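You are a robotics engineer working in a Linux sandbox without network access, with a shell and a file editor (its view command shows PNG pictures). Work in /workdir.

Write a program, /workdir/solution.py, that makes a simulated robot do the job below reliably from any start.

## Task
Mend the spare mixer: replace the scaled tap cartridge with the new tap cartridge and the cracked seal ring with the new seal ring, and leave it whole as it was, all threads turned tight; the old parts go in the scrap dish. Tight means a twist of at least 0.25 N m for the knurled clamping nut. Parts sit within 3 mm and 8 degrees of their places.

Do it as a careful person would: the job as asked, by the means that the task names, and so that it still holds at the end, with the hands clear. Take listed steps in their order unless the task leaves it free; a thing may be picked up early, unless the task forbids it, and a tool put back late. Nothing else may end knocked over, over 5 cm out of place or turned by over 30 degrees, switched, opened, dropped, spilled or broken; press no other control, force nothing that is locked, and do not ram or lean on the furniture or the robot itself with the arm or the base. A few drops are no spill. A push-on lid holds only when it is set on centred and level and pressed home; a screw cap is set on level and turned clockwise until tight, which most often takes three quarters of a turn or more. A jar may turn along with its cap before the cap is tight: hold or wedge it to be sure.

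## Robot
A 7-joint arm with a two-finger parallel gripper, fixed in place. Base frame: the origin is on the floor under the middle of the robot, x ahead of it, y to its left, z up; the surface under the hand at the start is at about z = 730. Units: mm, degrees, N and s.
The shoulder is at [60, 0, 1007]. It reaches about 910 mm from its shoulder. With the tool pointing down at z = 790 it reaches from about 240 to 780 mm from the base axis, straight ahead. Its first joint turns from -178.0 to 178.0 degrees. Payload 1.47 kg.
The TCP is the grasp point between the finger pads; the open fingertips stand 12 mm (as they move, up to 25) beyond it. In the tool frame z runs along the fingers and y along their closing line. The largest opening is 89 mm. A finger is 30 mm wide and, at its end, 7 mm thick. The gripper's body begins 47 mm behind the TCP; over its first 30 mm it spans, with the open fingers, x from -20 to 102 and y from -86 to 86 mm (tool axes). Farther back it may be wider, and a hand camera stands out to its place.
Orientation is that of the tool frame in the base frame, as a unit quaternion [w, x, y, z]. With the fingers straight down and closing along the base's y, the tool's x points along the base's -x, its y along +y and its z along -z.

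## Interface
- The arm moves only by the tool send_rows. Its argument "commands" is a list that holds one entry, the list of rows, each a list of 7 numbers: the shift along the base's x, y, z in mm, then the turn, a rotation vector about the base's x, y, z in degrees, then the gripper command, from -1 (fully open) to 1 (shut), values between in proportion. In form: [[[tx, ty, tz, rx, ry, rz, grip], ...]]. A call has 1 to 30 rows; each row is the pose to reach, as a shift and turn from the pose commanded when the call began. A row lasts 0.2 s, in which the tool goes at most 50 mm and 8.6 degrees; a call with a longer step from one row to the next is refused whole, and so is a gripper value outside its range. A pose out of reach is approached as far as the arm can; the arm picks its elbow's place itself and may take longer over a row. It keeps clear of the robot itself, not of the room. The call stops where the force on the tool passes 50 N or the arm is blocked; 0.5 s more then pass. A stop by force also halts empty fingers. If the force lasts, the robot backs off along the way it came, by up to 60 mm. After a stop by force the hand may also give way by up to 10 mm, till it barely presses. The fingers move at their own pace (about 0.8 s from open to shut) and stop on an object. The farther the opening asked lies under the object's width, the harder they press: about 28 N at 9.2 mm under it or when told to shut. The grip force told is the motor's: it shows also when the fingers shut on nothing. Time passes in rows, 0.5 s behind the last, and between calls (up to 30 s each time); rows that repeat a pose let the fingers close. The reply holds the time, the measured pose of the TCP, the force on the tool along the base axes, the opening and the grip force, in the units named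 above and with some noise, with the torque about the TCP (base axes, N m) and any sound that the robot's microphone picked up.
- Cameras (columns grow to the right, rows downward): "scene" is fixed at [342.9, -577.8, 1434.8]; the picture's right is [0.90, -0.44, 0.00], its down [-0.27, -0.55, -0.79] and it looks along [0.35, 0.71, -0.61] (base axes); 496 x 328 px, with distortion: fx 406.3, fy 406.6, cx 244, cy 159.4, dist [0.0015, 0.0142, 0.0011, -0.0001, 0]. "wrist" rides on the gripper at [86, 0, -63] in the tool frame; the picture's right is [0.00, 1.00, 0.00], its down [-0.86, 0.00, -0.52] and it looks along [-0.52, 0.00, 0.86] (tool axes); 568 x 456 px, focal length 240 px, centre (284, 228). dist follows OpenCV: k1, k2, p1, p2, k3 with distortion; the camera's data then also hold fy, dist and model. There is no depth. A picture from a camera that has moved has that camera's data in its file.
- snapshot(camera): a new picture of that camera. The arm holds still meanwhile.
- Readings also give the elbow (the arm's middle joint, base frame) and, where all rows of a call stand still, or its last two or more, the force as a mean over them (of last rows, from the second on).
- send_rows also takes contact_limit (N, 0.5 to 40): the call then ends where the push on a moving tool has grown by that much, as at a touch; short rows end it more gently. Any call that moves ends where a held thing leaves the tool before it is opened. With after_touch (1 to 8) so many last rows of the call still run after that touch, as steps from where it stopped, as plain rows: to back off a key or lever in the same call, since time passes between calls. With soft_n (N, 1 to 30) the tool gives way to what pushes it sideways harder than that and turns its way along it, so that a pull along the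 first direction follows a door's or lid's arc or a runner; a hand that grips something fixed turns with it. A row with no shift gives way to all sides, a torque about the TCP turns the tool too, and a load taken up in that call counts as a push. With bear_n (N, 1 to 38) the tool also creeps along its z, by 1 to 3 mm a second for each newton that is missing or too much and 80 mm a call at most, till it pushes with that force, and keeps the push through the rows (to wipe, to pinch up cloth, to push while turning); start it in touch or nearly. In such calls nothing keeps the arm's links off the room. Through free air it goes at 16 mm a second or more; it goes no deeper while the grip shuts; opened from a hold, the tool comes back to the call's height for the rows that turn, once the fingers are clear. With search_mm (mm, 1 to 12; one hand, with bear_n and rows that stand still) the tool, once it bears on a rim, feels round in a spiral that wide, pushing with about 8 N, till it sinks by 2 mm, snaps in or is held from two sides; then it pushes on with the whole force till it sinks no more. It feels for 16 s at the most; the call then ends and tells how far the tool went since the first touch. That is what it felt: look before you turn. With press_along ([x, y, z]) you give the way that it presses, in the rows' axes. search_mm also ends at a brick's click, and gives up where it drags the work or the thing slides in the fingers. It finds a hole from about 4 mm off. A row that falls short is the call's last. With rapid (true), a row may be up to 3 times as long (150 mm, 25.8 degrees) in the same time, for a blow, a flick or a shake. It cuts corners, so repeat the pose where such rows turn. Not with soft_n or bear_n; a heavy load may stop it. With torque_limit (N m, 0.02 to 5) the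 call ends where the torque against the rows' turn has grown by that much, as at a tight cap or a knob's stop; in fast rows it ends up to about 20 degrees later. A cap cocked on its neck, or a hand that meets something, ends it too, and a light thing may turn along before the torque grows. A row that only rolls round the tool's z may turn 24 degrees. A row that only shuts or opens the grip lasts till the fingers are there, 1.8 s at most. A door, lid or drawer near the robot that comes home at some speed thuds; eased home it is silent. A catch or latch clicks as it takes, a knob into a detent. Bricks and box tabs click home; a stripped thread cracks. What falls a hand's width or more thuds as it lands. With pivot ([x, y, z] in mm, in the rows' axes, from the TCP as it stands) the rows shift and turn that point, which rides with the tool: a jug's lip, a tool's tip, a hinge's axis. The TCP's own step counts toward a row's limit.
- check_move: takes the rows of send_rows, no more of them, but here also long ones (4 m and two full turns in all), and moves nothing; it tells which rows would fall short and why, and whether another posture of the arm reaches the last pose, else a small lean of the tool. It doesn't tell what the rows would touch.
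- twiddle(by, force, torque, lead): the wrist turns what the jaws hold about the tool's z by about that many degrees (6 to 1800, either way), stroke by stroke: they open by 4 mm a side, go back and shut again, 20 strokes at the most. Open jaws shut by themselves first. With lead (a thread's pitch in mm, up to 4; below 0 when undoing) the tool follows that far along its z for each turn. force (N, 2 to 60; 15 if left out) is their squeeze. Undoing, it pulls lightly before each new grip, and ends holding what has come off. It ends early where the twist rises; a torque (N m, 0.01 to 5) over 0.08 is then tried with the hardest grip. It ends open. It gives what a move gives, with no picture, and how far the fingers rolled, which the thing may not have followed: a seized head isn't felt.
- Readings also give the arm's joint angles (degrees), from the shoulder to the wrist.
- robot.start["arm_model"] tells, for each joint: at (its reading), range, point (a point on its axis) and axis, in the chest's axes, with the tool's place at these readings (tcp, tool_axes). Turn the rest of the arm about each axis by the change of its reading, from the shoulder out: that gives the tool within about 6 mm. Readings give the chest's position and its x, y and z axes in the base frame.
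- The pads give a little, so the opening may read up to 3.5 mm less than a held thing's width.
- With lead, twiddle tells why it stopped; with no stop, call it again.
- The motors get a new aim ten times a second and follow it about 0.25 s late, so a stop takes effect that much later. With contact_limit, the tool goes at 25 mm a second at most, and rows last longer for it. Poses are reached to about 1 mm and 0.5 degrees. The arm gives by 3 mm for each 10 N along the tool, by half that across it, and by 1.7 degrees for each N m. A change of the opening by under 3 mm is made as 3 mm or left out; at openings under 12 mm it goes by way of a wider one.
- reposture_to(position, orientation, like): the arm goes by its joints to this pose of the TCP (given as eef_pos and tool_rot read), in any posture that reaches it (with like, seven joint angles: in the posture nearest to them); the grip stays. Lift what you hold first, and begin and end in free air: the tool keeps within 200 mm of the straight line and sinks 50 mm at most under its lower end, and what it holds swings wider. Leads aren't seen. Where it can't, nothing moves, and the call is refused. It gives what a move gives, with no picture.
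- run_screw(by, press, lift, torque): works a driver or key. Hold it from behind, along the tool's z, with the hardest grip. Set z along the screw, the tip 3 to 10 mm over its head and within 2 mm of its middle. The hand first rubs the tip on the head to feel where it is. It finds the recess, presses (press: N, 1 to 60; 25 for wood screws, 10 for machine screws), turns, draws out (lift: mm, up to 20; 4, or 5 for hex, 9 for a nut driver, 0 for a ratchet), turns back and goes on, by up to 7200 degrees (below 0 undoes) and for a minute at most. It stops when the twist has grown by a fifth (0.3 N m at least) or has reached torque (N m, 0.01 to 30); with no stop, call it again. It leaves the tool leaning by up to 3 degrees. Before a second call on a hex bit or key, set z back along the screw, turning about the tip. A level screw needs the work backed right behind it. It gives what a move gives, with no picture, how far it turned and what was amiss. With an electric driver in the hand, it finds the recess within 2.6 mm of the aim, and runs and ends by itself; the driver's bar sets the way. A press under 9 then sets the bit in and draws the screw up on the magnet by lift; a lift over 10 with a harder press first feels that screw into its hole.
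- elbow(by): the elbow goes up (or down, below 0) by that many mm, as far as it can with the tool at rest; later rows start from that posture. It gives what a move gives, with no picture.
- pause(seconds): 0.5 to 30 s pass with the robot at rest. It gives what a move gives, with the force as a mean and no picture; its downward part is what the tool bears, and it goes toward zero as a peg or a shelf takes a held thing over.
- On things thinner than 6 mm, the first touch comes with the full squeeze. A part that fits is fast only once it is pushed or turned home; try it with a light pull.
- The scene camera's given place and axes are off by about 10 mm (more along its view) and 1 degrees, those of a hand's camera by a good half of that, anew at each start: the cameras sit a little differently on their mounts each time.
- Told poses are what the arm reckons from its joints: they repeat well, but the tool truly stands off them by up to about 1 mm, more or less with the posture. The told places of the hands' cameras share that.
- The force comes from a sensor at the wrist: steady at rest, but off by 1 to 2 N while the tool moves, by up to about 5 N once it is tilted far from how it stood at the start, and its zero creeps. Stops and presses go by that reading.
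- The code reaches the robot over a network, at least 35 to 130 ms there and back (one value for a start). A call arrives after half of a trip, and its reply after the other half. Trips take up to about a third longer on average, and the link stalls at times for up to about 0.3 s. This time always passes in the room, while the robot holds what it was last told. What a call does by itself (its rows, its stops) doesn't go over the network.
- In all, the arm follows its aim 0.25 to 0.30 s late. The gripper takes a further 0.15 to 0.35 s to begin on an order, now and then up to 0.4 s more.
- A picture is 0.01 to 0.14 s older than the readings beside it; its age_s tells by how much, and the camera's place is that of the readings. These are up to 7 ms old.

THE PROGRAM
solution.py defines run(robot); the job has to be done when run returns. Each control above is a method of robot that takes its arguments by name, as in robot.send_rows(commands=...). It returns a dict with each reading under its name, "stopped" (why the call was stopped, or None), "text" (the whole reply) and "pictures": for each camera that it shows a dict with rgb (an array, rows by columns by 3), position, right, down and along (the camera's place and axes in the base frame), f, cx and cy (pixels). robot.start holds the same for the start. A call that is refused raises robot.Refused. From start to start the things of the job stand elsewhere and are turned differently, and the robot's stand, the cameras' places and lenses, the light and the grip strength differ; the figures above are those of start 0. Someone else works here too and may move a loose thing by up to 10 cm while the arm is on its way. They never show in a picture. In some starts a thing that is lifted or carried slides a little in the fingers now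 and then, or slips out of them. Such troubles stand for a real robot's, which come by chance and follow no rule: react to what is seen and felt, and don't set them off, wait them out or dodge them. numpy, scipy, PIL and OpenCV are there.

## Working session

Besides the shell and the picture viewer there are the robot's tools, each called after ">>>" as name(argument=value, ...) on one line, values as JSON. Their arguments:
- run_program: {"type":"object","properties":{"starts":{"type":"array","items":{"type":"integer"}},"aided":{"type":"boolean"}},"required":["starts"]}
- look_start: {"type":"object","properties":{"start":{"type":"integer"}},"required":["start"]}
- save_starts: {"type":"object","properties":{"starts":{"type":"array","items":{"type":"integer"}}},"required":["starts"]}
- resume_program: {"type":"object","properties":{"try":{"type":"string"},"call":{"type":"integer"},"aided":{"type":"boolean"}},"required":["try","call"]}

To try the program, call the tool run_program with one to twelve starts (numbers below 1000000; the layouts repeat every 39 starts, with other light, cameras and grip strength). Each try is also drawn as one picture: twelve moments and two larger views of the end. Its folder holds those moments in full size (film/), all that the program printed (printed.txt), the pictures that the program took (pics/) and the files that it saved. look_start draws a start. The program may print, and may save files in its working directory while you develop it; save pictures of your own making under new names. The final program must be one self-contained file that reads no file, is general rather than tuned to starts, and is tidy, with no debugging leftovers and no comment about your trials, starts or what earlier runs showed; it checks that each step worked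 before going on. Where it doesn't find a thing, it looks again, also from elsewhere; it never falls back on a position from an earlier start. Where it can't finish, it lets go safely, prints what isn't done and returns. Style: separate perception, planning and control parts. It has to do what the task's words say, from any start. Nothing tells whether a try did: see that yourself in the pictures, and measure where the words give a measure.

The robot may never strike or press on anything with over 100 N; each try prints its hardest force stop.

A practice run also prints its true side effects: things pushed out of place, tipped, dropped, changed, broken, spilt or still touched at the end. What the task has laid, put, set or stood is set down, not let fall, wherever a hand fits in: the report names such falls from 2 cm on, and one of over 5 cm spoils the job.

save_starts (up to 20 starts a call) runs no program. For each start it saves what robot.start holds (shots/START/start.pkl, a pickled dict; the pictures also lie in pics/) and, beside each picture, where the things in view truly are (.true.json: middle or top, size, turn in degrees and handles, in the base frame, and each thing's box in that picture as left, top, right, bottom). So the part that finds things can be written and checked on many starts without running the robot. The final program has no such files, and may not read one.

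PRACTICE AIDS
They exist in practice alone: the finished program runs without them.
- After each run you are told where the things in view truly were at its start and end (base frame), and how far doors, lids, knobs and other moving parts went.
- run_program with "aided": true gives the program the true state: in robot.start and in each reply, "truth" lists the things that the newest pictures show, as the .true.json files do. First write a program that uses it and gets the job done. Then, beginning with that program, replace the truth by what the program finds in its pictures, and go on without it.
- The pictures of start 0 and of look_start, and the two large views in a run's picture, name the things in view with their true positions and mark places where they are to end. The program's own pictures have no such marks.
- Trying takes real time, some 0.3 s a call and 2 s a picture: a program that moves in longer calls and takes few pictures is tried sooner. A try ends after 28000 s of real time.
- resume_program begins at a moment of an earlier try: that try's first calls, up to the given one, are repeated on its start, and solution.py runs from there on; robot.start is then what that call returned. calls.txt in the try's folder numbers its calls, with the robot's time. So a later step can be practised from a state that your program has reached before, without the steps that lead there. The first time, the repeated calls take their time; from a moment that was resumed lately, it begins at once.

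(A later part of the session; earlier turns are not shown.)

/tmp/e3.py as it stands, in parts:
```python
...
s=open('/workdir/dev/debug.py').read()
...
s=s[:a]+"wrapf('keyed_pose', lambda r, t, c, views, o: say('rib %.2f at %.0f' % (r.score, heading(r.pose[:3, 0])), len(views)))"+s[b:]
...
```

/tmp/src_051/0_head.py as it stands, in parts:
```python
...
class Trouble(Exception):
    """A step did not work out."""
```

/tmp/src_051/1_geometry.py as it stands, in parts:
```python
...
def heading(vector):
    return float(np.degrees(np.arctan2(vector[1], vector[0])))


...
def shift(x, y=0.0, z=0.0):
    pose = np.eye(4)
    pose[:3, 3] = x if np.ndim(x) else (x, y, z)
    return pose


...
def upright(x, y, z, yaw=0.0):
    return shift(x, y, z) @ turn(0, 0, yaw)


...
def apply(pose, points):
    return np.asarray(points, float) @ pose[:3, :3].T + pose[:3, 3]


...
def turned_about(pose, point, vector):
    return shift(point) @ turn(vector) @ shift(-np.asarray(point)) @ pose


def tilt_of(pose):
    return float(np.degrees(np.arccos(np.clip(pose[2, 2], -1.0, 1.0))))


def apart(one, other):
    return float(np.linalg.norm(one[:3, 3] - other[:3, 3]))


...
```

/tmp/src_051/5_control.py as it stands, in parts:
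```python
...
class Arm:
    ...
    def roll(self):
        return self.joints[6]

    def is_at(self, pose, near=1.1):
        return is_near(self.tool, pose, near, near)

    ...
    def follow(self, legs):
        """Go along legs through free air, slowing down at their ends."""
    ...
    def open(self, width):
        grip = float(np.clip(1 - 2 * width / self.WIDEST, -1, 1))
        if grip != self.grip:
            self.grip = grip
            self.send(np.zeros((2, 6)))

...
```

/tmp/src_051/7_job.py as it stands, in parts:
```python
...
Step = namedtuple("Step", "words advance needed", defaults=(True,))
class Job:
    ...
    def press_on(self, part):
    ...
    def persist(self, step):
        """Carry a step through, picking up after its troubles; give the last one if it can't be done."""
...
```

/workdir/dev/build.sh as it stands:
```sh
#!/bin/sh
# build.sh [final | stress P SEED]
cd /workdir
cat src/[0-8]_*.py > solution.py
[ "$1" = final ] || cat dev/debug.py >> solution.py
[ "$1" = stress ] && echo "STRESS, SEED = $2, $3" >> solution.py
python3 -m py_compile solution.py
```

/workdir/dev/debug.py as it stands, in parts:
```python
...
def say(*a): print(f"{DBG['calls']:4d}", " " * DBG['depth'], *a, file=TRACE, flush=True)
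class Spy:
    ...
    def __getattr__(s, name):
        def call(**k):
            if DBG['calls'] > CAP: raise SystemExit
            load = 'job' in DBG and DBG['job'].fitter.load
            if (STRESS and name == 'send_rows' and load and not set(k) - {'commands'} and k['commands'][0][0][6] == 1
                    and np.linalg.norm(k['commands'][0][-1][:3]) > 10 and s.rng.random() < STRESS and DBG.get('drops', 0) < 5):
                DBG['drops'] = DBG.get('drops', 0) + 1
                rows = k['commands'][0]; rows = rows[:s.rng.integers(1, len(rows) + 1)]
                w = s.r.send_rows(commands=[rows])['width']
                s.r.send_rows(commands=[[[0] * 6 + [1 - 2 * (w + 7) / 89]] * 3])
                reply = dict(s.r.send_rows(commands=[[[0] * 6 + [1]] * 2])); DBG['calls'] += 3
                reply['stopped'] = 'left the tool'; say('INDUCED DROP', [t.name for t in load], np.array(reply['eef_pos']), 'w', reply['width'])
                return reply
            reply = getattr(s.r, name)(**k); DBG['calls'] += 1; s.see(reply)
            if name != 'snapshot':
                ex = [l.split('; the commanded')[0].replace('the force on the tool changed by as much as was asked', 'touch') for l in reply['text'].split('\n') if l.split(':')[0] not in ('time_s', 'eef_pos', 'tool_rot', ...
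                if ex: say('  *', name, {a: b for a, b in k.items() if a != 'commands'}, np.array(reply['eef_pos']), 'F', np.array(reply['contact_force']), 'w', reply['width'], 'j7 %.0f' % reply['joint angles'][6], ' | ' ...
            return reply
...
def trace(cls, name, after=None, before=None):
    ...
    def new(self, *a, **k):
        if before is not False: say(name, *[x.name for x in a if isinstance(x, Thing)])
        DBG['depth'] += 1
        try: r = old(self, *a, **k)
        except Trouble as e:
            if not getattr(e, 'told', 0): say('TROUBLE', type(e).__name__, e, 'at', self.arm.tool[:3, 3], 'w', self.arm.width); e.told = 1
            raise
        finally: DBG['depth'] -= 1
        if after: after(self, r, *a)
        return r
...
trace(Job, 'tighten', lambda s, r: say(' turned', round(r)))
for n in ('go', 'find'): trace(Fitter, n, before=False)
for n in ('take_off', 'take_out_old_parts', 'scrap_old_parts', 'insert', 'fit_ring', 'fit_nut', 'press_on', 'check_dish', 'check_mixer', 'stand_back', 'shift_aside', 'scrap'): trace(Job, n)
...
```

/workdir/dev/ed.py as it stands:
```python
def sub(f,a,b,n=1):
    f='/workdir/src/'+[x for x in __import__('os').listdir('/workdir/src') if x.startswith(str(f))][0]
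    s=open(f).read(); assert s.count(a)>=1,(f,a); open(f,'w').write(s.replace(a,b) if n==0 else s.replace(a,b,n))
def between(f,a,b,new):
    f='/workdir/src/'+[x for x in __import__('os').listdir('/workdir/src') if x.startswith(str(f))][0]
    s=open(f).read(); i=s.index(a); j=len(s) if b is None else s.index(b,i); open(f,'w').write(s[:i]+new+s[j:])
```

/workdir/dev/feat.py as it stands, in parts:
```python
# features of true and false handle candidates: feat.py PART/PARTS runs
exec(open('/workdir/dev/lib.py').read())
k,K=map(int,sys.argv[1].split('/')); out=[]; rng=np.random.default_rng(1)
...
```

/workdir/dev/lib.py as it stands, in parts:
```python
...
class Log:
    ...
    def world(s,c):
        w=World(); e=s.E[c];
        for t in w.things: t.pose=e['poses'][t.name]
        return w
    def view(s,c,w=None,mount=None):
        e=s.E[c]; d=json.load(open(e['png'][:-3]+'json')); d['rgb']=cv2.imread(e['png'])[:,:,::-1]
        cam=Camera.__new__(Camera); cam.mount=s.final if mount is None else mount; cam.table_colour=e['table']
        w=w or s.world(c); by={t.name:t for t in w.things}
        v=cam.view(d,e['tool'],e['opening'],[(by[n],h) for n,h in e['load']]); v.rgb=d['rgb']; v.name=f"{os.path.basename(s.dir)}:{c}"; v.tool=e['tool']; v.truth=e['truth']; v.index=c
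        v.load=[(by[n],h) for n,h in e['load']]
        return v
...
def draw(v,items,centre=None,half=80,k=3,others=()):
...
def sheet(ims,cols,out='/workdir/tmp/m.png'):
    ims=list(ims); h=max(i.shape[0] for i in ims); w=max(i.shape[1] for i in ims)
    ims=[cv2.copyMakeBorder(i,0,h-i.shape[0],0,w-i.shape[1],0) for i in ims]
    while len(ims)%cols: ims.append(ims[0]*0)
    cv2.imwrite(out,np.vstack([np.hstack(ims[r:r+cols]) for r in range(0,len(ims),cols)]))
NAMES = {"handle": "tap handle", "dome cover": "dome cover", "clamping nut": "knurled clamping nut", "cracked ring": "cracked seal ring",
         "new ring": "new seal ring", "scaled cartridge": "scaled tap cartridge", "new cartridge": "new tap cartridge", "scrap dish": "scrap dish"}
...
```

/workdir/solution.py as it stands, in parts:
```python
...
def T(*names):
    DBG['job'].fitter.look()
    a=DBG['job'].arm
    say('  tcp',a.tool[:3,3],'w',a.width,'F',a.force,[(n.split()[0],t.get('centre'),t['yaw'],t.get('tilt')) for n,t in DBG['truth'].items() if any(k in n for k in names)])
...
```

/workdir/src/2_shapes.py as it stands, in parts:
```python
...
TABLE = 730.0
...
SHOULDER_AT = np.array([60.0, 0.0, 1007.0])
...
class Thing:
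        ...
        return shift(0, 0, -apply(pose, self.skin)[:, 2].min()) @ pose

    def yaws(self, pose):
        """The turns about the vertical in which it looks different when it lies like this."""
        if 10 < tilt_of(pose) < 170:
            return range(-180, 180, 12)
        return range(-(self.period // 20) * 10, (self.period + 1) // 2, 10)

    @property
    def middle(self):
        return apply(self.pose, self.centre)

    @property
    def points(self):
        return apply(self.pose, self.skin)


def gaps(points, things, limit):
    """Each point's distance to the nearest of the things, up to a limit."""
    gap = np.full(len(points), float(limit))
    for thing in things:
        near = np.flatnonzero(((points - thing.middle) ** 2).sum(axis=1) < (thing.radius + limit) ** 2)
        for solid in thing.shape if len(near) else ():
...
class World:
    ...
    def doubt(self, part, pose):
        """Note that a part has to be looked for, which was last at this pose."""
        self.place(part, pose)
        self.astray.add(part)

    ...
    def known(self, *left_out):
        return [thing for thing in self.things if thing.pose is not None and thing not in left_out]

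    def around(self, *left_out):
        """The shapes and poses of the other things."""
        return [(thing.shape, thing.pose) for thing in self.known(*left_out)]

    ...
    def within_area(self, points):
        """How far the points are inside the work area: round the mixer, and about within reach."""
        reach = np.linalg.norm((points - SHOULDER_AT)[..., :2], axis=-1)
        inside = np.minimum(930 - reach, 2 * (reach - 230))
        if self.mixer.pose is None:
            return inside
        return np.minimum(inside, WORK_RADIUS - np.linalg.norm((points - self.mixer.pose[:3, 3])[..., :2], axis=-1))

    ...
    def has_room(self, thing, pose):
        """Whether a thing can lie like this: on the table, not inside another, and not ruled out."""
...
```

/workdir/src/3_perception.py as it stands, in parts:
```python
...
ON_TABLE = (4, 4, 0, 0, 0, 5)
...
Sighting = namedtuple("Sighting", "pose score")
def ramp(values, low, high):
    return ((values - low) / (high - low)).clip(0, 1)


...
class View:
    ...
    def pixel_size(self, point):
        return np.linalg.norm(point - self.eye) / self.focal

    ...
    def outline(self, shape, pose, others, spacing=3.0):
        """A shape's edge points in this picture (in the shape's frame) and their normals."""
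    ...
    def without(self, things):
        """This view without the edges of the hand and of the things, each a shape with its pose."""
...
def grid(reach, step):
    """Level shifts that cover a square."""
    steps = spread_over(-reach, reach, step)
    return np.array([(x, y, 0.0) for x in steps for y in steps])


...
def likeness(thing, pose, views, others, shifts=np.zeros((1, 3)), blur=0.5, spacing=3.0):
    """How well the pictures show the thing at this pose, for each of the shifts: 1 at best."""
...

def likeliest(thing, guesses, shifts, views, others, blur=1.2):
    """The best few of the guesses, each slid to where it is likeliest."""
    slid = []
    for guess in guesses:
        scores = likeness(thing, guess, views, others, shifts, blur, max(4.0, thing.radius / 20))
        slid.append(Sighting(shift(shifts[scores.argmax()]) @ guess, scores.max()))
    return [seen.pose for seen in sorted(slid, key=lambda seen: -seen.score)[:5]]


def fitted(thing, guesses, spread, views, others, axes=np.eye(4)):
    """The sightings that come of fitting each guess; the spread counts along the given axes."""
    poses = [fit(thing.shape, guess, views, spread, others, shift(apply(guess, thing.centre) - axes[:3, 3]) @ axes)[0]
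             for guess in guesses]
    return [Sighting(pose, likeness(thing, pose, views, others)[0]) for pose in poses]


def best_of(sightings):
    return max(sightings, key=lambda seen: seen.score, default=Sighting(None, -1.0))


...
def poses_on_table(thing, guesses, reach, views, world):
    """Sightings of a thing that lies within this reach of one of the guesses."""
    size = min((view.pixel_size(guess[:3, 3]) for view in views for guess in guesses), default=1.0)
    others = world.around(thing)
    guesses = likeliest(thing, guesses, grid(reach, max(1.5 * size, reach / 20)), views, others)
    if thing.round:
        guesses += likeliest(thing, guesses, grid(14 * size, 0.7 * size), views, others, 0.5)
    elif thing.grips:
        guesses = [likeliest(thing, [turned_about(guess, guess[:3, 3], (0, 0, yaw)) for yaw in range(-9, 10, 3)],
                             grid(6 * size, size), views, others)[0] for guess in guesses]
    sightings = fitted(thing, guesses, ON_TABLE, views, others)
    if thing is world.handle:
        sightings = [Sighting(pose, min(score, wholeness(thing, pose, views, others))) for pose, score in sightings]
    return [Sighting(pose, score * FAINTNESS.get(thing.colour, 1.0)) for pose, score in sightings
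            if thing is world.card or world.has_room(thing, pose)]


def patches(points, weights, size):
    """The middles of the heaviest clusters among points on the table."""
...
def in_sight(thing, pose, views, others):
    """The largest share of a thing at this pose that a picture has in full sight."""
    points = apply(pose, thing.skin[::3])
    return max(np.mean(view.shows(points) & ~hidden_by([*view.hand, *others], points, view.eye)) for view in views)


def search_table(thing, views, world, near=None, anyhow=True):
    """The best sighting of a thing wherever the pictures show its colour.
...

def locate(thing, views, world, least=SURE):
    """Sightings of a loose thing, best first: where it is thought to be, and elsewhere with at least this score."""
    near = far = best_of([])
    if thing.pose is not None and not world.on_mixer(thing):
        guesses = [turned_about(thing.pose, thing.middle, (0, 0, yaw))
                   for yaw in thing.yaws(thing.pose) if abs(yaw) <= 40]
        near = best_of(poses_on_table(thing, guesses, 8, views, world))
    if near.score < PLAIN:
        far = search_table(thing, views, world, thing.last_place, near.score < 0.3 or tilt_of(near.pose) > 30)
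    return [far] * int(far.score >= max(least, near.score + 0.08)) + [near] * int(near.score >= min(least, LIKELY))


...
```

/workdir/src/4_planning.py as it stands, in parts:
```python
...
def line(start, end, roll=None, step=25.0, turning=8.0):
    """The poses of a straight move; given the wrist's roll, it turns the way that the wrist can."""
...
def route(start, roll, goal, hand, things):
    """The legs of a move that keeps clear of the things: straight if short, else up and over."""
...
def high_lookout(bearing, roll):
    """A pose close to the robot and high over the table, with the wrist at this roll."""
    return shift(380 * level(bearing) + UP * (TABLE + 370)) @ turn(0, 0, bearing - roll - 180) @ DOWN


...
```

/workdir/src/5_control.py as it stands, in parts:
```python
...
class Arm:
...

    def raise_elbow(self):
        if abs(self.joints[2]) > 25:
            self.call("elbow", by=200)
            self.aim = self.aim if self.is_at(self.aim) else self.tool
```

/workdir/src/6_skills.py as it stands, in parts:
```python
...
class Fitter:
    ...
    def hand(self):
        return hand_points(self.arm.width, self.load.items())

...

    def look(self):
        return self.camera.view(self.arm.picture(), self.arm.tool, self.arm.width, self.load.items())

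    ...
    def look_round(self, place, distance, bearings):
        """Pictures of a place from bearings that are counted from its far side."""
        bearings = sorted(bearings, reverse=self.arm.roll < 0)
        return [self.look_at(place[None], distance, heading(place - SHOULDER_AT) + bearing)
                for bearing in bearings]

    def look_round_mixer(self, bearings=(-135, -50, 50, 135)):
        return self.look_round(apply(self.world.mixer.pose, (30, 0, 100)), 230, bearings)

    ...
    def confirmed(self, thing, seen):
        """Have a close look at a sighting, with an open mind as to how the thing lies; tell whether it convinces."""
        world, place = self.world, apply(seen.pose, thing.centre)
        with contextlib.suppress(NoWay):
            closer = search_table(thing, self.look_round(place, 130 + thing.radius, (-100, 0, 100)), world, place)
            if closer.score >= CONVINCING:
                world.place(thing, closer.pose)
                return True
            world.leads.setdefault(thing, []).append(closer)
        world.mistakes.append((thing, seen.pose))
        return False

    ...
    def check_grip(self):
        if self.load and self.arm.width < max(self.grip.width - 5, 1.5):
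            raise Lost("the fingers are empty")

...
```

```bash
cd /workdir; d=$(ls -d runs/* | tail -1); grep -vE "transfer None|  take |elbow" $d/trace.txt | sed -E 's/ +/ /g' | cut -c1-170 | head -70
```

```text
 1 press_on handle
 3 locate handle [3] 0.66 [814.9 19.6 743. ] yaw -102 tilt 180 | err [-0.1 0.6 0. ] truth yaw -103 tilt 180 0.2s
 12 confirmed True 0.35/0.24/0.25/0.49 [815.3 19.4 743. ] yaw -102 tilt 180 | err [ 0.3 0.4 -0. ] truth yaw -103 tilt 180
 12 shift_aside handle
 12 shove handle
 12 shoving (array([816.2, -46. , 764.1]), array([ 0., 72., 0.]), 25) 11.7s
 14 locate handle [14] 0.66 [814.6 19.4 743. ] yaw -102 tilt 180 | err [-0.4 0.4 -0. ] truth yaw -103 tilt 180 0.2s
 20 locate handle [20] 0.35/0.22/0.26/0.32 [810.5 32.6 743. ] yaw -107 tilt 0 | err [-0.5 0.6 0. ] truth yaw -106 tilt 180 2.7s
 27 confirmed True 0.34/0.31/0.26/0.18 [812.1 33. 743. ] yaw -106 tilt 0 | err [ 1.1 1. -0. ] truth yaw -106 tilt 180
 27 shift_aside handle
 27 shove handle
 27 shoving (array([815.6, -51.1, 763.3]), array([ 0., 48., 0.]), 25) 20.8s
 29 locate handle [29] 0.44 [813.5 36.6 743. ] yaw -103 tilt 0 | err [ 2.5 4.6 -0. ] truth yaw -106 tilt 180 BADEST 0.3s
 36 locate handle [36] 0.18/0.24/0.22/0.20 none 3.1s
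 38 locate handle [38] 0.45/0.32/0.29/0.54 [811. 32.8 743. ] yaw -106 tilt 180 | err [0. 0.8 0. ] truth yaw -106 tilt 180 3.6s
 44 confirmed True 0.33/0.28/0.24/0.20 [811.7 32.2 743. ] yaw -106 tilt 0 | err [ 0.7 0.2 -0. ] truth yaw -106 tilt 180
 44 shift_aside handle
 44 shove handle
 44 shoving (array([815.2, -51.8, 763.3]), array([ 0., 48., 0.]), 25) 20.8s
 46 locate handle [46] 0.43 [813.3 35.9 743. ] yaw -103 tilt 0 | err [ 2.3 3.9 -0. ] truth yaw -106 tilt 180 BADEST 0.2s
 52 locate handle [52] 0.16/0.23/0.26/0.31 none 2.7s
 54 locate handle [54] 0.46/0.37/0.30/0.53 [811.2 33.2 743. ] yaw -106 tilt 180 | err [0.2 1.2 0. ] truth yaw -106 tilt 180 2.6s
 60 confirmed True 0.35/0.28/0.25/0.17 [811.8 32.3 743. ] yaw -106 tilt 0 | err [ 0.8 0.3 -0. ] truth yaw -106 tilt 180
 60 shift_aside handle
 60 shove handle
 60 shoving (array([815.2, -51.8, 763.3]), array([ 0., 48., 0.]), 25) 19.0s
 62 locate handle [62] 0.43 [813.6 36.9 743. ] yaw -103 tilt 0 | err [ 2.6 4.9 -0. ] truth yaw -106 tilt 180 BADEST 0.2s
 68 locate handle [68] 0.16/0.24/0.21/0.21 none 2.7s
 70 locate handle [70] 0.44/0.34/0.26/0.52 [811.4 33. 743. ] yaw -106 tilt 180 | err [0.4 1. 0. ] truth yaw -106 tilt 180 2.5s
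 76 confirmed True 0.36/0.27/0.25/0.19 [811.9 32.1 743. ] yaw -106 tilt 0 | err [ 0.9 0.1 -0. ] truth yaw -106 tilt 180
 76 shift_aside handle
 76 shove handle
 76 shoving (array([815.3, -52. , 763.3]), array([ 0., 48., 0.]), 25) 18.6s
 78 locate handle [78] 0.41 [813.9 36.3 743. ] yaw -103 tilt 0 | err [ 2.9 4.3 -0. ] truth yaw -106 tilt 180 BADEST 0.2s
 84 locate handle [84] 0.18/0.25/0.20/0.20 none 2.9s
 86 locate handle [86] 0.42/0.31/0.27/0.52 [811. 33.3 743. ] yaw -106 tilt 180 | err [0. 1.3 0. ] truth yaw -106 tilt 180 2.2s
 92 confirmed True 0.35/0.27/0.24/0.16 [811.9 32.8 743. ] yaw -106 tilt 0 | err [ 0.9 0.8 -0. ] truth yaw -106 tilt 180
 92 shift_aside handle
 92 shove handle
 92 shoving (array([815.2, -51.2, 763.3]), array([ 0., 46., 0.]), 25) 19.3s
 94 locate handle [94] 0.42 [813.6 35.5 743. ] yaw -103 tilt 0 | err [ 2.6 3.5 -0. ] truth yaw -106 tilt 180 BADEST 0.2s
 100 locate handle [100] 0.17/0.24/0.25/0.18 none 2.9s
 102 locate handle [102] 0.46/0.33/0.30/0.56 [811.3 33.2 743. ] yaw -106 tilt 180 | err [0.3 1.2 0. ] truth yaw -106 tilt 180 2.4s
 108 confirmed True 0.33/0.27/0.26/0.22 [811.6 32. 743. ] yaw -106 tilt 0 | err [ 0.6 0. -0. ] truth yaw -106 tilt 180
 108 shift_aside handle
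 108 shove handle
 108 shoving (array([815.1, -52.1, 763.3]), array([ 0., 48., 0.]), 25) 15.3s
 111 locate handle [111] 0.42 [813.2 33.2 743. ] yaw -103 tilt 0 | err [ 2.2 1.2 -0. ] truth yaw -106 tilt 180 0.2s
 118 locate handle [118] 0.18/0.26/0.24/0.19 none 2.7s
 120 locate handle [120] 0.47/0.33/0.27/0.55 [811.1 32.9 743. ] yaw -106 tilt 180 | err [0.1 0.9 0. ] truth yaw -106 tilt 180 2.4s
 126 confirmed True 0.35/0.28/0.25/0.18 [811.9 32.3 743. ] yaw -106 tilt 0 | err [ 0.9 0.3 -0. ] truth yaw -106 tilt 180
 126 TROUBLE Trouble the handle can't be taken as it should at [744.7 43. 927.1] w 0.0
 126 press_on handle
 126 shift_aside handle
 126 shove handle
 126 shoving (array([815.2, -53.7, 763.3]), array([ 0., 48., 0.]), 25) 19.8s
 128 locate handle [128] 0.39/0.23 [812.4 32.9 743. ] yaw -103 tilt 0 | err [ 1.4 0.9 -0. ] truth yaw -106 tilt 180 1.0s
 134 locate handle [134] 0.18/0.27/0.27/0.19 none 2.6s
 136 locate handle [136] 0.47/0.31/0.09/0.59 [811.1 33.3 743. ] yaw -106 tilt 180 | err [0.1 1.3 0. ] truth yaw -106 tilt 180 2.5s
 143 confirmed True 0.35/0.29/0.25/0.19 [811.7 32.2 743. ] yaw -106 tilt 0 | err [ 0.7 0.2 -0. ] truth yaw -106 tilt 180
 143 shift_aside handle
 143 shove handle
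 143 shoving (array([815. , -53.8, 763.3]), array([ 0., 48., 0.]), 25) 15.2s
 146 locate handle [146] 0.40/0.18 [812.8 34.2 743. ] yaw -103 tilt 0 | err [ 1.8 2.2 -0. ] truth yaw -106 tilt 180 0.9s
 152 locate handle [152] 0.17/0.25/0.27/0.17 none 2.9s
 154 locate handle [154] 0.48/0.32/0.33/0.64 [811.1 33.5 743. ] yaw -106 tilt 180 | err [0.1 1.5 0. ] truth yaw -106 tilt 180 2.3s
 160 confirmed True 0.36/0.26/0.25/0.17 [811.6 32.1 743. ] yaw -106 tilt 0 | err [ 0.6 0.1 -0. ] truth yaw -106 tilt 180
 160 shift_aside handle
 160 shove handle
 160 shoving (array([815. , -51.9, 763.3]), array([ 0., 46., 0.]), 25) 13.6s
```

```bash
cd /workdir; cat > tmp/a.py <<'E'
exec(open('/workdir/dev/lib.py').read())
L=Log('057_start28'); cs=[c for c in L.E if 38<c<=44]; w=L.world(44); t=w.handle; t.pose=None; V=[L.view(c,w) for c in cs]; o=w.around(t)
rest=t.tumbled[-1]; T=upright(811,32,730,-106)@rest@shift(-t.centre*(1,0,0))
print(cs,[ '%.2f'%s.score for s in poses_on_table(t,[T],8,V,w)], w.has_room(t,T), in_sight(t,T,V,o))
W=[v.without(o) for v in V]
spots=np.vstack([v.spots(t.colour,TABLE+13,o) for v in W]); spots=spots[w.within_area(spots)>10]
print('hub',T[:3,3]); print(np.array(patches(spots,1-0.9*ramp(np.linalg.norm((spots-(811,32,0))[:,:2],axis=1),130,300),55))[:,:2].tolist())
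print([ '%.2f'%s.score for s in poses_on_table(t,[T],8,W,w)])
sheet([draw(v,[(t.shape,T)]+o,None,0,0.8) for v in V],3)
E
python3 tmp/a.py
```

```text
[40, 42, 44] ['0.62'] True 1.0
hub [821.66  69.17 756.  ]
[[827.5, 57.5], [602.5, -67.5], [292.5, 47.5]]
['0.56']
```

View /workdir/tmp/m.png

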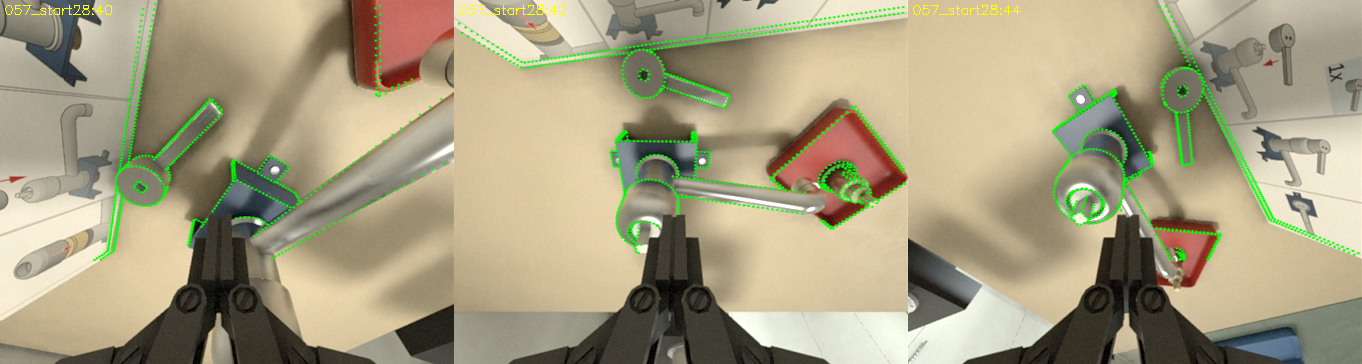

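```bash
cd /workdir; cat >> tmp/a.py <<'E'
places=[(*p[:2],730) for p in patches(spots,1-0.9*ramp(np.linalg.norm((spots-(811,32,0))[:,:2],axis=1),130,300),55)]
G=[upright(*p,y)@rest for p in places for y in t.yaws(rest)]
size=min(v.pixel_size(g[:3,3]) for v in W for g in G); print(size)
G1=likeliest(t,G,grid(55,2.75),W,o); print([(np.round(g[:2,3]).tolist(),round(heading(g[:3,0]))) for g in G1])
G2=[likeliest(t,[turned_about(g,g[:3,3],(0,0,y)) for y in range(-9,10,3)],grid(6*size,size),W,o)[0] for g in G1]
print([(np.round(p[:2,3]).tolist(),round(heading(p[:3,0])),round(s,2),w.has_room(t,p)) for p,s in fitted(t,G2,ON_TABLE,W,o)])
for y in (-110,-100):
    g=upright(*places[0],y)@rest; sh=grid(55,2.75); sc=likeness(t,g,W,o,sh,1.2,4.0); print(y,sc.max(),(g[:3,3]+sh[sc.argmax()]),[len(v.outline(t.shape,g,o,4.0)[0]) for v in W])
E
python3 tmp/a.py | tail -5
```

```text
0.7878741730680466
[([822.0, 71.0], -10), ([822.0, 71.0], 0), ([822.0, 71.0], -20), ([822.0, 71.0], 60), ([822.0, 71.0], 10)]
[([822.0, 70.0], -14, 0.34, False), ([822.0, 70.0], -12, 0.35, False), ([822.0, 70.0], -14, 0.34, False), ([822.0, 70.0], 60, 0.3, True), ([822.0, 70.0], -5, 0.34, False)]
-110 0.2104395040900143 [822.    71.25 756.  ] [162, 120, 119]
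-100 0.16895941088253758 [822.    71.25 756.  ] [162, 120, 119]
```

```bash
cd /workdir; cat >> tmp/a.py <<'E'
R=[]
for y in range(-180,180,5):
    g=upright(*places[0],y)@rest; sh=grid(55,2.75); sc=likeness(t,g,W,o,sh,1.2,4.0); p=shift(sh[sc.argmax()])@g
    R.append((round(float(sc.max()),2),y,int(w.has_room(t,p)),sum(len(v.outline(t.shape,g,o,4.0)[0]) for v in W)))
print(sorted(R)[::-1][:24])
E
python3 tmp/a.py | tail -1
```

```text
[(0.28, -105, 1, 401), (0.25, -5, 0, 202), (0.25, -10, 0, 203), (0.25, -15, 0, 204), (0.24, 5, 0, 199), (0.24, 0, 0, 200), (0.24, -20, 0, 207), (0.23, 60, 1, 222), (0.23, 55, 1, 217), (0.23, 50, 1, 209), (0.23, 10, 0, 200), (0.23, -25, 0, 212), (0.22, 75, 1, 265), (0.22, 70, 1, 243), (0.22, 65, 1, 232), (0.22, 45, 0, 208), (0.22, 40, 0, 204), (0.22, 35, 0, 204), (0.22, 30, 0, 201), (0.22, 25, 0, 201), (0.22, 20, 0, 201), (0.22, 15, 0, 199), (0.22, -30, 1, 214), (0.21, -35, 1, 220)]
```

```bash
cd /workdir; cat > tmp/e.py <<'E'
exec(open('/workdir/dev/ed.py').read())
between(3,'def likeliest(','def fitted(','''def likeliest(thing, guesses, shifts, views, others, blur=1.2, odds=lambda pose: 1.0):
    """The best few of the guesses, each slid to where it is likeliest."""
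    slid = []
    for guess in guesses:
        scores = likeness(thing, guess, views, others, shifts, blur, max(4.0, thing.radius / 20))
        pose = shift(shifts[scores.argmax()]) @ guess
        slid.append(Sighting(pose, scores.max() * odds(pose)))
    return [seen.pose for seen in sorted(slid, key=lambda seen: -seen.score)[:5]]


''')
sub(3,'''    guesses = likeliest(thing, guesses, grid(reach, max(1.5 * size, reach / 20)), views, others)
''','''    guesses = likeliest(thing, guesses, grid(reach, max(1.5 * size, reach / 20)), views, others,
                        odds=lambda pose: np.sqrt(in_sight(thing, pose, views, others)) if thing.grips else 1.0)
''')
sub(6,'''            closer = search_table(thing, self.look_round(place, 130 + thing.radius, (-100, 0, 100)), world, place)
''','''            views = self.look_round(place, 130 + thing.radius, (-100, 0, 100))
            closer = best_of([search_table(thing, views, world, place), sighting_near(thing, seen.pose, views, world)])
''')
sub(3,'''def locate(thing''','''def sighting_near(thing, pose, views, world):
    """The best sighting of a thing that lies about like this."""
    guesses = [turned_about(pose, apply(pose, thing.centre), (0, 0, yaw)) for yaw in thing.yaws(pose) if abs(yaw) <= 40]
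    return best_of(poses_on_table(thing, guesses, 8, views, world))


def locate(thing''')
sub(3,'''        guesses = [turned_about(thing.pose, thing.middle, (0, 0, yaw))
                   for yaw in thing.yaws(thing.pose) if abs(yaw) <= 40]
        near = best_of(poses_on_table(thing, guesses, 8, views, world))
''','''        near = sighting_near(thing, thing.pose, views, world)
''')
E
python3 tmp/e.py; cat > tmp/a.py <<'E'
exec(open('/workdir/dev/lib.py').read())
for run,cs in (('057_start28',[40,42,44]),('057_start28',[36,36,36]),('052_start12',[380,382,384]),('052_start33',[40,42,44]),('051_start45',[294,296,298]),('051_start45',[286,286,286]),('051_start82',[294,294,294]),('051_start45',[35,37,39])):
    L=Log(run); cs=[c for c in L.E if cs[0]<=c<=cs[-1]][-3:]; w=L.world(cs[-1]); t=w.handle; V=[L.view(c,w) for c in cs]; t.pose=None
    t0=time.time(); s=search_table(t,V,w); print(run,cs,apply(s.pose,t.centre),round(tilt_of(s.pose)),'%.2f'%s.score,V[-1].truth[NAMES[t.name]]['centre'],'%.1f'%(time.time()-t0))
E
python3 tmp/a.py;  grep -vE "transfer None|  take |elbow" runs/057_start28/trace.txt | sed -E 's/ +/ /g' | cut -c1-170 | grep -E "TROUBLE|\*|shoving|grasp" | tail -12
```

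```text
057_start28 [40, 42, 44] [811.1   32.92 743.  ] 180 0.50 [811.0, 32.0, 743.0] 8.6
057_start28 [36] [823.89   5.99 746.04] 90 0.23 [811.0, 32.0, 743.0] 2.9
052_start12 [380, 382, 384] [646.93  -9.34 743.  ] 180 0.32 [284.0, 38.0, 747.0] 9.2
052_start33 [40, 42, 44] [215.4  200.62 746.04] 90 0.25 [670.0, 18.0, 869.0] 11.6
051_start45 [294, 296, 298] [ 303.65 -389.67  743.  ] 0 0.38 [301.0, -389.0, 743.0] 7.2
051_start45 [286] [ 702.29 -103.63  743.  ] 0 0.33 [301.0, -389.0, 743.0] 3.9
051_start82 [294] [734.38 495.15 743.  ] 0 0.42 [523.0, 63.0, 743.0] 4.4
051_start45 [35, 37, 39] [ 599.09 -169.02  746.04] 90 0.52 [599.0, -169.0, 747.0] 10.7
 567 * send_rows {} [697.9 259.2 909.6] F [0.7 0.3 0.4] w 0.0 j7 13 out of reach, approached as far as the arm can: row 2 (row 2: joint 1 at its end (1 is at the shoulder
 567 TROUBLE Trouble the arm does not get where it should at [697.9 259.2 909.6] w 0.0
 647 * send_rows {} [708.4 238.6 909.2] F [ 0.9 -0.1 0.4] w 0.0 j7 42 out of reach, approached as far as the arm can: row 6 (row 6: joint 1 at its end (1 is at the should
 649 * send_rows {} [703.7 248.8 909.7] F [ 0.7 -0.4 0.4] w 0.0 j7 29 out of reach, approached as far as the arm can: row 3 (row 3: joint 1 at its end (1 is at the should
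 651 * send_rows {} [700.8 254.2 909.9] F [ 1.1 -0.1 0.5] w 0.0 j7 20 out of reach, approached as far as the arm can: row 2 (row 2: joint 1 at its end (1 is at the should
 652 * send_rows {} [698.3 259.1 909.1] F [ 0.6 -0.2 0.2] w 0.0 j7 13 out of reach, approached as far as the arm can: row 2 (row 2: joint 1 at its end (1 is at the should
 652 TROUBLE Trouble the arm does not get where it should at [698.3 259.1 909.1] w 0.0
 730 * send_rows {} [709.2 237.3 909.5] F [ 0.6 -0.3 0.3] w 0.0 j7 42 out of reach, approached as far as the arm can: row 6 (row 6: joint 1 at its end (1 is at the should
 732 * send_rows {} [704.2 248.3 909.7] F [ 0.6 -0.3 0.3] w 0.0 j7 28 out of reach, approached as far as the arm can: row 3 (row 3: joint 1 at its end (1 is at the should
 734 * send_rows {} [701.2 255. 909.7] F [ 0.6 -0.4 0.2] w 0.0 j7 19 out of reach, approached as far as the arm can: row 2 (row 2: joint 1 at its end (1 is at the shoulde
 735 * send_rows {} [697.5 260.1 909.6] F [ 0.6 -0.5 0. ] w 0.0 j7 11 out of reach, approached as far as the arm can: row 2 (row 2: joint 1 at its end (1 is at the should
 735 TROUBLE Trouble the arm does not get where it should at [697.5 260.1 909.6] w 0.0
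```

```bash
cd /workdir; grep elbow runs/057_start28/trace.txt | awk '{printf "%s ",$1}'; echo; for d in runs/04[0-4]_* runs/05[12]_*; do echo -n "$(grep -c ' elbow$' $d/calls.txt) "; done; echo; grep -l "joint 1 at its end" runs/0[3-5]*/trace.txt; grep -h "joint 1 at its end" runs/057_start28/trace.txt | head -2 | cut -c1-420
```

```text
288 311 320 334 349 353 359 387 408 411 420 433 443 446 457 468 471 474 478 484 513 516 520 526 531 536 543 547 551 558 561 563 565 568 585 588 600 603 607 612 617 622 630 633 636 643 646 648 650 653 668 685 690 697 700 704 712 716 726 729 731 733 736 
4 3 1 2 3 3 3 3 2 4 4 3 3 3 3 3 2 3 3 1 2 3 5 3 2 5 3 108 4 4 3 3 36 1 66 4 3 3 5 5 3 3 3 2 10 2 4 3 2 3 4 
runs/057_start28/trace.txt
 480       * send_rows {} [565.3 386.8 909.4] F [ 0.  -0.2  0.1] w 0.0 j7 103 out of reach, approached as far as the arm can: row 3 (row 3: joint 1 at its end (1 is at the shoulder); short by 22.0 mm and 2.0 degrees)
 481       * send_rows {} [565.5 386.3 909.1] F [ 0.2 -0.3  0. ] w 0.0 j7 103 out of reach, approached as far as the arm can: row 1 (row 1: joint 1 at its end (1 is at the shoulder); short by 23.0 mm and 2.0 degrees)
```

```bash
cd /workdir; cat > tmp/e.py <<'E'
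exec(open('/workdir/dev/ed.py').read())
sub(5,'''    def raise_elbow(self):
''','''    @property
    def is_twisted(self):
        """Whether the shoulder has come to face backwards, where it soon meets its stop."""
        return abs(self.joints[2]) > 100

    def untwist(self):
        """Change to the usual posture, which needs free air all round the tool."""
        turned = np.roll(Rotation.from_matrix(self.tool[:3, :3]).as_quat(), 1)
        self.call("reposture_to", position=self.tool[:3, 3].tolist(), orientation=turned.tolist(),
                  like=[heading(self.tool[:3, 3] - SHOULDER_AT), 0, 0, 95, 0, 90, self.roll])
        self.aim = self.tool

    def raise_elbow(self):
''')
between(6,'    def go(','    def look(','''    def head_for(self, goal):
        self.arm.follow(route(self.arm.aim, self.arm.roll, goal, self.hand(), self.world.known()))
        self.check_grip()

    def go(self, goal):
        """Bring the hand to a pose in free air."""
        arm = self.arm
        for _ in range(4):
            if arm.is_at(goal):
                return
            if arm.tool[2, 3] > TABLE + 130 and apart(arm.tool, goal) > 60:
                arm.raise_elbow()
                if arm.is_twisted:
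                    self.head_for(high_lookout(heading(arm.tool[:3, 3]), 0))
                    if arm.tool[2, 3] > TABLE + 340:
                        arm.untwist()
            self.head_for(goal)
        if not arm.is_at(goal, 2.5):
            raise Trouble("the arm does not get where it should")

''')
sub(5,'if abs(self.joints[2]) > 25:','if 25 < abs(self.joints[2]) < 155:')
s=open('/workdir/dev/debug.py').read()
s=s.replace("'j7 %.0f' % reply['joint angles'][6],","'j %.0f %.0f %.0f' % tuple(reply['joint angles'][i] for i in (0, 2, 6)),")
s=s.replace("for n in ('go', 'find'):","trace(Arm, 'untwist', lambda s, r: say(' joints', s.joints))\nfor n in ('go', 'find'):")
s=s.replace("'at', self.arm.tool[:3, 3], 'w', self.arm.width)","'at', getattr(self, 'arm', self).tool[:3, 3], 'w', getattr(self, 'arm', self).width)")
open('/workdir/dev/debug.py','w').write(s)
E
python3 tmp/e.py; cat > tmp/x1.py <<'E'
def exp(job,f,arm,world):
    for like,b in (([-160,10,170,95,0,90,0],20),([165,10,-170,95,0,90,0],-15)):
        f.go(high_lookout(b,0)); q=np.roll(Rotation.from_matrix(arm.tool[:3,:3]).as_quat(),1)
        arm.call('reposture_to',position=arm.tool[:3,3].tolist(),orientation=q.tolist(),like=like); arm.aim=arm.tool; say(arm.joints)
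        arm.follow([line(arm.aim,shift(60,0,-200)@arm.aim)]); say(arm.joints)
        f.look_round_mixer((-60,60)); say(arm.joints)
E
python3 dev/exp.py 052_start17 13 tmp/x1.py
```

```text
(no output)
```

>>> resume_program(try="052_start17", call=13, aided=true)

```text
start 17: the program ran to its end; ended at 89 s after 22 calls; force stops 0; side effects: none; picture: runs/058_start17/film.png
truly, at the start (base frame, mm): new tap cartridge middle [602.0, 104.0, 764.0], turned 37.0 degrees; new seal ring middle [413.0, -3.0, 734.0], turned 76.0 degrees; dome cover middle [615.0, -42.0, 854.0], turned -90.0 degrees; tap handle middle [615.0, -81.0, 889.0], turned -90.0 degrees; scrap dish top [481.0, -257.0, 734.0], turned -110.0 degrees
truly, at the end (base frame, mm): new tap cartridge middle [602.0, 104.0, 764.0], turned 37.0 degrees; new seal ring middle [413.0, -3.0, 734.0], turned 76.0 degrees; dome cover middle [615.0, -42.0, 854.0], turned -90.0 degrees; tap handle middle [615.0, -81.0, 889.0], turned -90.0 degrees; scrap dish top [481.0, -257.0, 734.0], turned -110.0 degrees; tap leaflet middle [803.0, -26.0, 863.0], turned -96.0 degrees; scrap dish middle [481.0, -257.0, 744.0], turned -110.0 degrees
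```

```bash
cd /workdir; d=$(ls -d runs/* | tail -1); cat $d/trace.txt | sed -E 's/ +/ /g' | cut -c1-270 | head -30
```

```text
 4 [-143.0, 30.3, 170.5, 122.6, -5.0, 87.0, 8.7]
 5 [-123.5, 15.3, 144.4, 141.6, -11.5, 51.2, 8.9]
 6 * elbow {'by': 200} [416.6 129.5 901.2] F [-0.4 0.1 0.2] w 88.8 j -124 144 9 out of reach, approached as far as the arm can: row 1
 7 untwist
 8 joints [19.9, -29.7, 0.3, 122.8, 0.3, 86.8, 3.0]
 12 [-6.6, 24.5, 1.1, 84.4, -0.8, 71.1, -20.6]
 14 [148.9, 30.2, -170.2, 122.7, 4.5, 87.3, -8.2]
 15 [129.1, 14.6, -144.7, 141.2, 10.2, 51.4, -8.2]
 16 * elbow {'by': 200} [426.8 -97.8 899.6] F [-0.3 0.1 -0.4] w 88.8 j 129 -145 -8 out of reach, approached as far as the arm can: row 1
 17 untwist
 18 joints [-15.1, -30.5, -0.3, 123.4, 0.0, 86.4, -2.9]
 22 [-2.4, 21.1, -10.3, 89.8, 4.1, 69.5, 61.8]
 22 cpu 1 s, mem 126 MB
```

```bash
cd /workdir; sed -i 's/if 25 < abs(self.joints\[2\]) < 155:/if abs(self.joints[2]) > 25:/' src/5_control.py; cat > tmp/x1.py <<'E'
CAP=130
def exp(job,f,arm,world):
    world.doubt(world.handle, world.handle.pose); job.nut_threaded=False
    print(job.persist(Step('h',lambda: job.press_on(world.handle)))); T('handle')
E
python3 dev/exp.py 052_start28 387 tmp/x1.py
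```

```text
(no output)
```

>>> resume_program(try="052_start28", call=386, aided=true)

```text
start 28: the program ran to its end; ended at 1609 s after 125 calls; force stops 0; side effects: none; picture: runs/059_start28/film.png
truly, at the start (base frame, mm): new tap cartridge middle [694.0, 270.0, 764.0], turned 38.0 degrees; new seal ring middle [636.0, 6.0, 734.0], turned 111.0 degrees; dome cover middle [715.0, 58.0, 854.0], turned -90.0 degrees; tap handle middle [715.0, 19.0, 889.0], turned -90.0 degrees; scrap dish top [700.0, -193.0, 734.0], turned -127.0 degrees
truly, at the end (base frame, mm): new tap cartridge middle [714.0, 58.0, 856.0], turned -88.0 degrees; dome cover middle [715.0, 58.0, 854.0], turned -90.0 degrees; tap handle middle [807.0, 41.0, 743.0], turned -129.0 degrees; scaled tap cartridge middle [692.0, -204.0, 768.0], turned 112.0 degrees; cracked seal ring middle [693.0, -204.0, 738.0], turned 113.0 degrees; scrap dish top [700.0, -192.0, 734.0], turned -127.0 degrees; tap leaflet middle [956.0, 13.0, 863.0], turned -84.0 degrees; scrap dish middle [700.0, -192.0, 744.0], turned -127.0 degrees
the hand can't get at the handle
```

```bash
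cd /workdir; d=$(ls -d runs/* | tail -1); grep -vE "transfer None|  take |elbow" $d/trace.txt | sed -E 's/ +/ /g' | cut -c1-150 | head -60
```

```text
 1 press_on handle
 3 locate handle [3] 0.66 [814.9 19.9 743. ] yaw -102 tilt 180 | err [-0.1 0.9 -0. ] truth yaw -103 tilt 180 0.2s
 9 confirmed True 0.36/0.23/0.27/0.50/0.55 [815.2 19.5 743. ] yaw -102 tilt 180 | err [ 0.2 0.5 -0. ] truth yaw -103 tilt 180
 9 shift_aside handle
 9 shove handle
 9 shoving (array([816.1, -45.9, 764.1]), array([ 0., 72., 0.]), 25) 11.6s
 11 locate handle [11] 0.67 [815. 19.3 743. ] yaw -102 tilt 180 | err [-0. 0.3 -0. ] truth yaw -103 tilt 180 0.2s
 17 locate handle [17] 0.35/0.14/0.26/0.52 [810.3 31.7 743. ] yaw -107 tilt 180 | err [-0.7 0.7 -0. ] truth yaw -107 tilt 180 3.1s
 17 shift_aside handle
 17 shove handle
 17 shoving (array([793.2, 117.7, 762.6]), array([ 21. , -36.4, 0. ]), 50) 12.9s
 20 locate handle [20] 0.57 [810.8 32.8 743. ] yaw -107 tilt 180 | err [-0.2 1.8 -0. ] truth yaw -107 tilt 180 0.2s
 26 locate handle [26] 0.30/0.33/0.28/0.50 [807.9 4.9 743. ] yaw -123 tilt 180 | err [-0.1 0.9 -0. ] truth yaw -124 tilt 180 2.6s
 26 shift_aside handle
 26 shove handle
 26 shoving (array([821.7, -13.9, 764.1]), array([ 0., 38., 0.]), 25) 19.1s
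 28 locate handle [28] 0.58 [808.2 4.4 743. ] yaw -123 tilt 180 | err [ 0.2 0.4 -0. ] truth yaw -124 tilt 180 0.2s
 34 locate handle [34] 0.23/0.23/0.21/0.24 none 4.5s
 36 locate handle [36] 0.40/0.33/0.26/0.56 [812.7 31.2 743. ] yaw -110 tilt 180 | err [-0.3 1.2 -0. ] truth yaw -110 tilt 180 2.4s
 42 confirmed True 0.33/0.24/0.24/0.52/0.58 [812.6 30.7 743. ] yaw -110 tilt 180 | err [-0.4 0.7 -0. ] truth yaw -110 tilt 180
 42 shift_aside handle
 42 shove handle
 42 shoving (array([797.4, 116. , 762.6]), array([ 21. , -36.4, 0. ]), 50) 17.2s
 44 locate handle [44] 0.51 [812.2 31.8 743. ] yaw -110 tilt 180 | err [-0.8 1.8 -0. ] truth yaw -110 tilt 180 0.3s
 50 locate handle [50] 0.29/0.33/0.31/0.50 [809.5 3.2 743. ] yaw -125 tilt 180 | err [ 0.5 1.2 -0. ] truth yaw -125 tilt 180 2.9s
 50 shift_aside handle
 50 shove handle
 50 shoving (array([824.5, -16.4, 764.1]), array([ 0., 38., 0.]), 25) 14.7s
 53 locate handle [53] 0.62 [809. 2.7 743. ] yaw -125 tilt 180 | err [ 0. 0.7 -0. ] truth yaw -125 tilt 180 0.3s
 59 locate handle [59] 0.38/0.16/0.24/0.55 [813.6 29. 743. ] yaw -111 tilt 180 | err [-0.4 1. -0. ] truth yaw -112 tilt 180 2.9s
 59 shift_aside handle
 59 shove handle
 59 shoving (array([799.2, 114. , 762.6]), array([ 21. , -36.4, 0. ]), 50) 21.5s
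 62 locate handle [62] 0.52 [813.4 29.7 743. ] yaw -112 tilt 180 | err [-0.6 1.7 -0. ] truth yaw -112 tilt 180 0.2s
 68 locate handle [68] 0.30/0.32/0.24/0.54 [814.2 1.1 743. ] yaw -122 tilt 180 | err [0.2 1.1 0. ] truth yaw -122 tilt 180 2.7s
 68 shift_aside handle
 68 shove handle
 68 shoving (array([827.6, -17.4, 764.1]), array([ 0., 38., 0.]), 25) 16.5s
 70 locate handle [70] 0.59 [814.6 0.4 743. ] yaw -122 tilt 180 | err [ 0.6 0.4 -0. ] truth yaw -122 tilt 180 0.2s
 76 locate handle [76] 0.25/0.21/0.23/0.47 [816.6 24.8 743. ] yaw -112 tilt 180 | err [-1.4 -2.2 0. ] truth yaw -111 tilt 180 3.0s
 76 TROUBLE Trouble the handle can't be taken as it should at [815.3 2.5 838.4] w 0.0
 76 press_on handle
 76 shift_aside handle
 76 shove handle
 76 shoving (array([823.6, -26.5, 764.1]), array([ 0., 56., 0.]), 25) 17.5s
 78 locate handle [78] 0.60 [817.2 28. 743. ] yaw -112 tilt 180 | err [-0.8 1. -0. ] truth yaw -111 tilt 180 0.2s
 84 locate handle [84] 0.31/0.24/0.36/0.53 [806.8 41.7 743. ] yaw -130 tilt 180 | err [-0.2 0.7 -0. ] truth yaw -129 tilt 180 2.5s
 84 shift_aside handle
 84 shove handle
 84 shoving None 20.1s
 84 TROUBLE Trouble the hand can't get at the handle at [815.5 19.2 838.5] w 0.0
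 84 press_on handle
 86 locate handle [86] 0.53 [806.4 40.9 743. ] yaw -129 tilt 180 | err [-0.6 -0.1 -0. ] truth yaw -129 tilt 180 0.2s
 92 confirmed True 0.30/0.21/0.20/0.53/0.58 [806.8 41.3 743. ] yaw -129 tilt 180 | err [-0.2 0.3 -0. ] truth yaw -129 tilt 180
 92 shift_aside handle
 92 shove handle
 92 shoving None 20.5s
 92 TROUBLE Trouble the hand can't get at the handle at [744.2 51.4 927.2] w 0.0
 92 press_on handle
 94 locate handle [94] 0.53 [806.6 41.1 743. ] yaw -129 tilt 180 | err [-0.4 0.1 -0. ] truth yaw -129 tilt 180 0.2s
```

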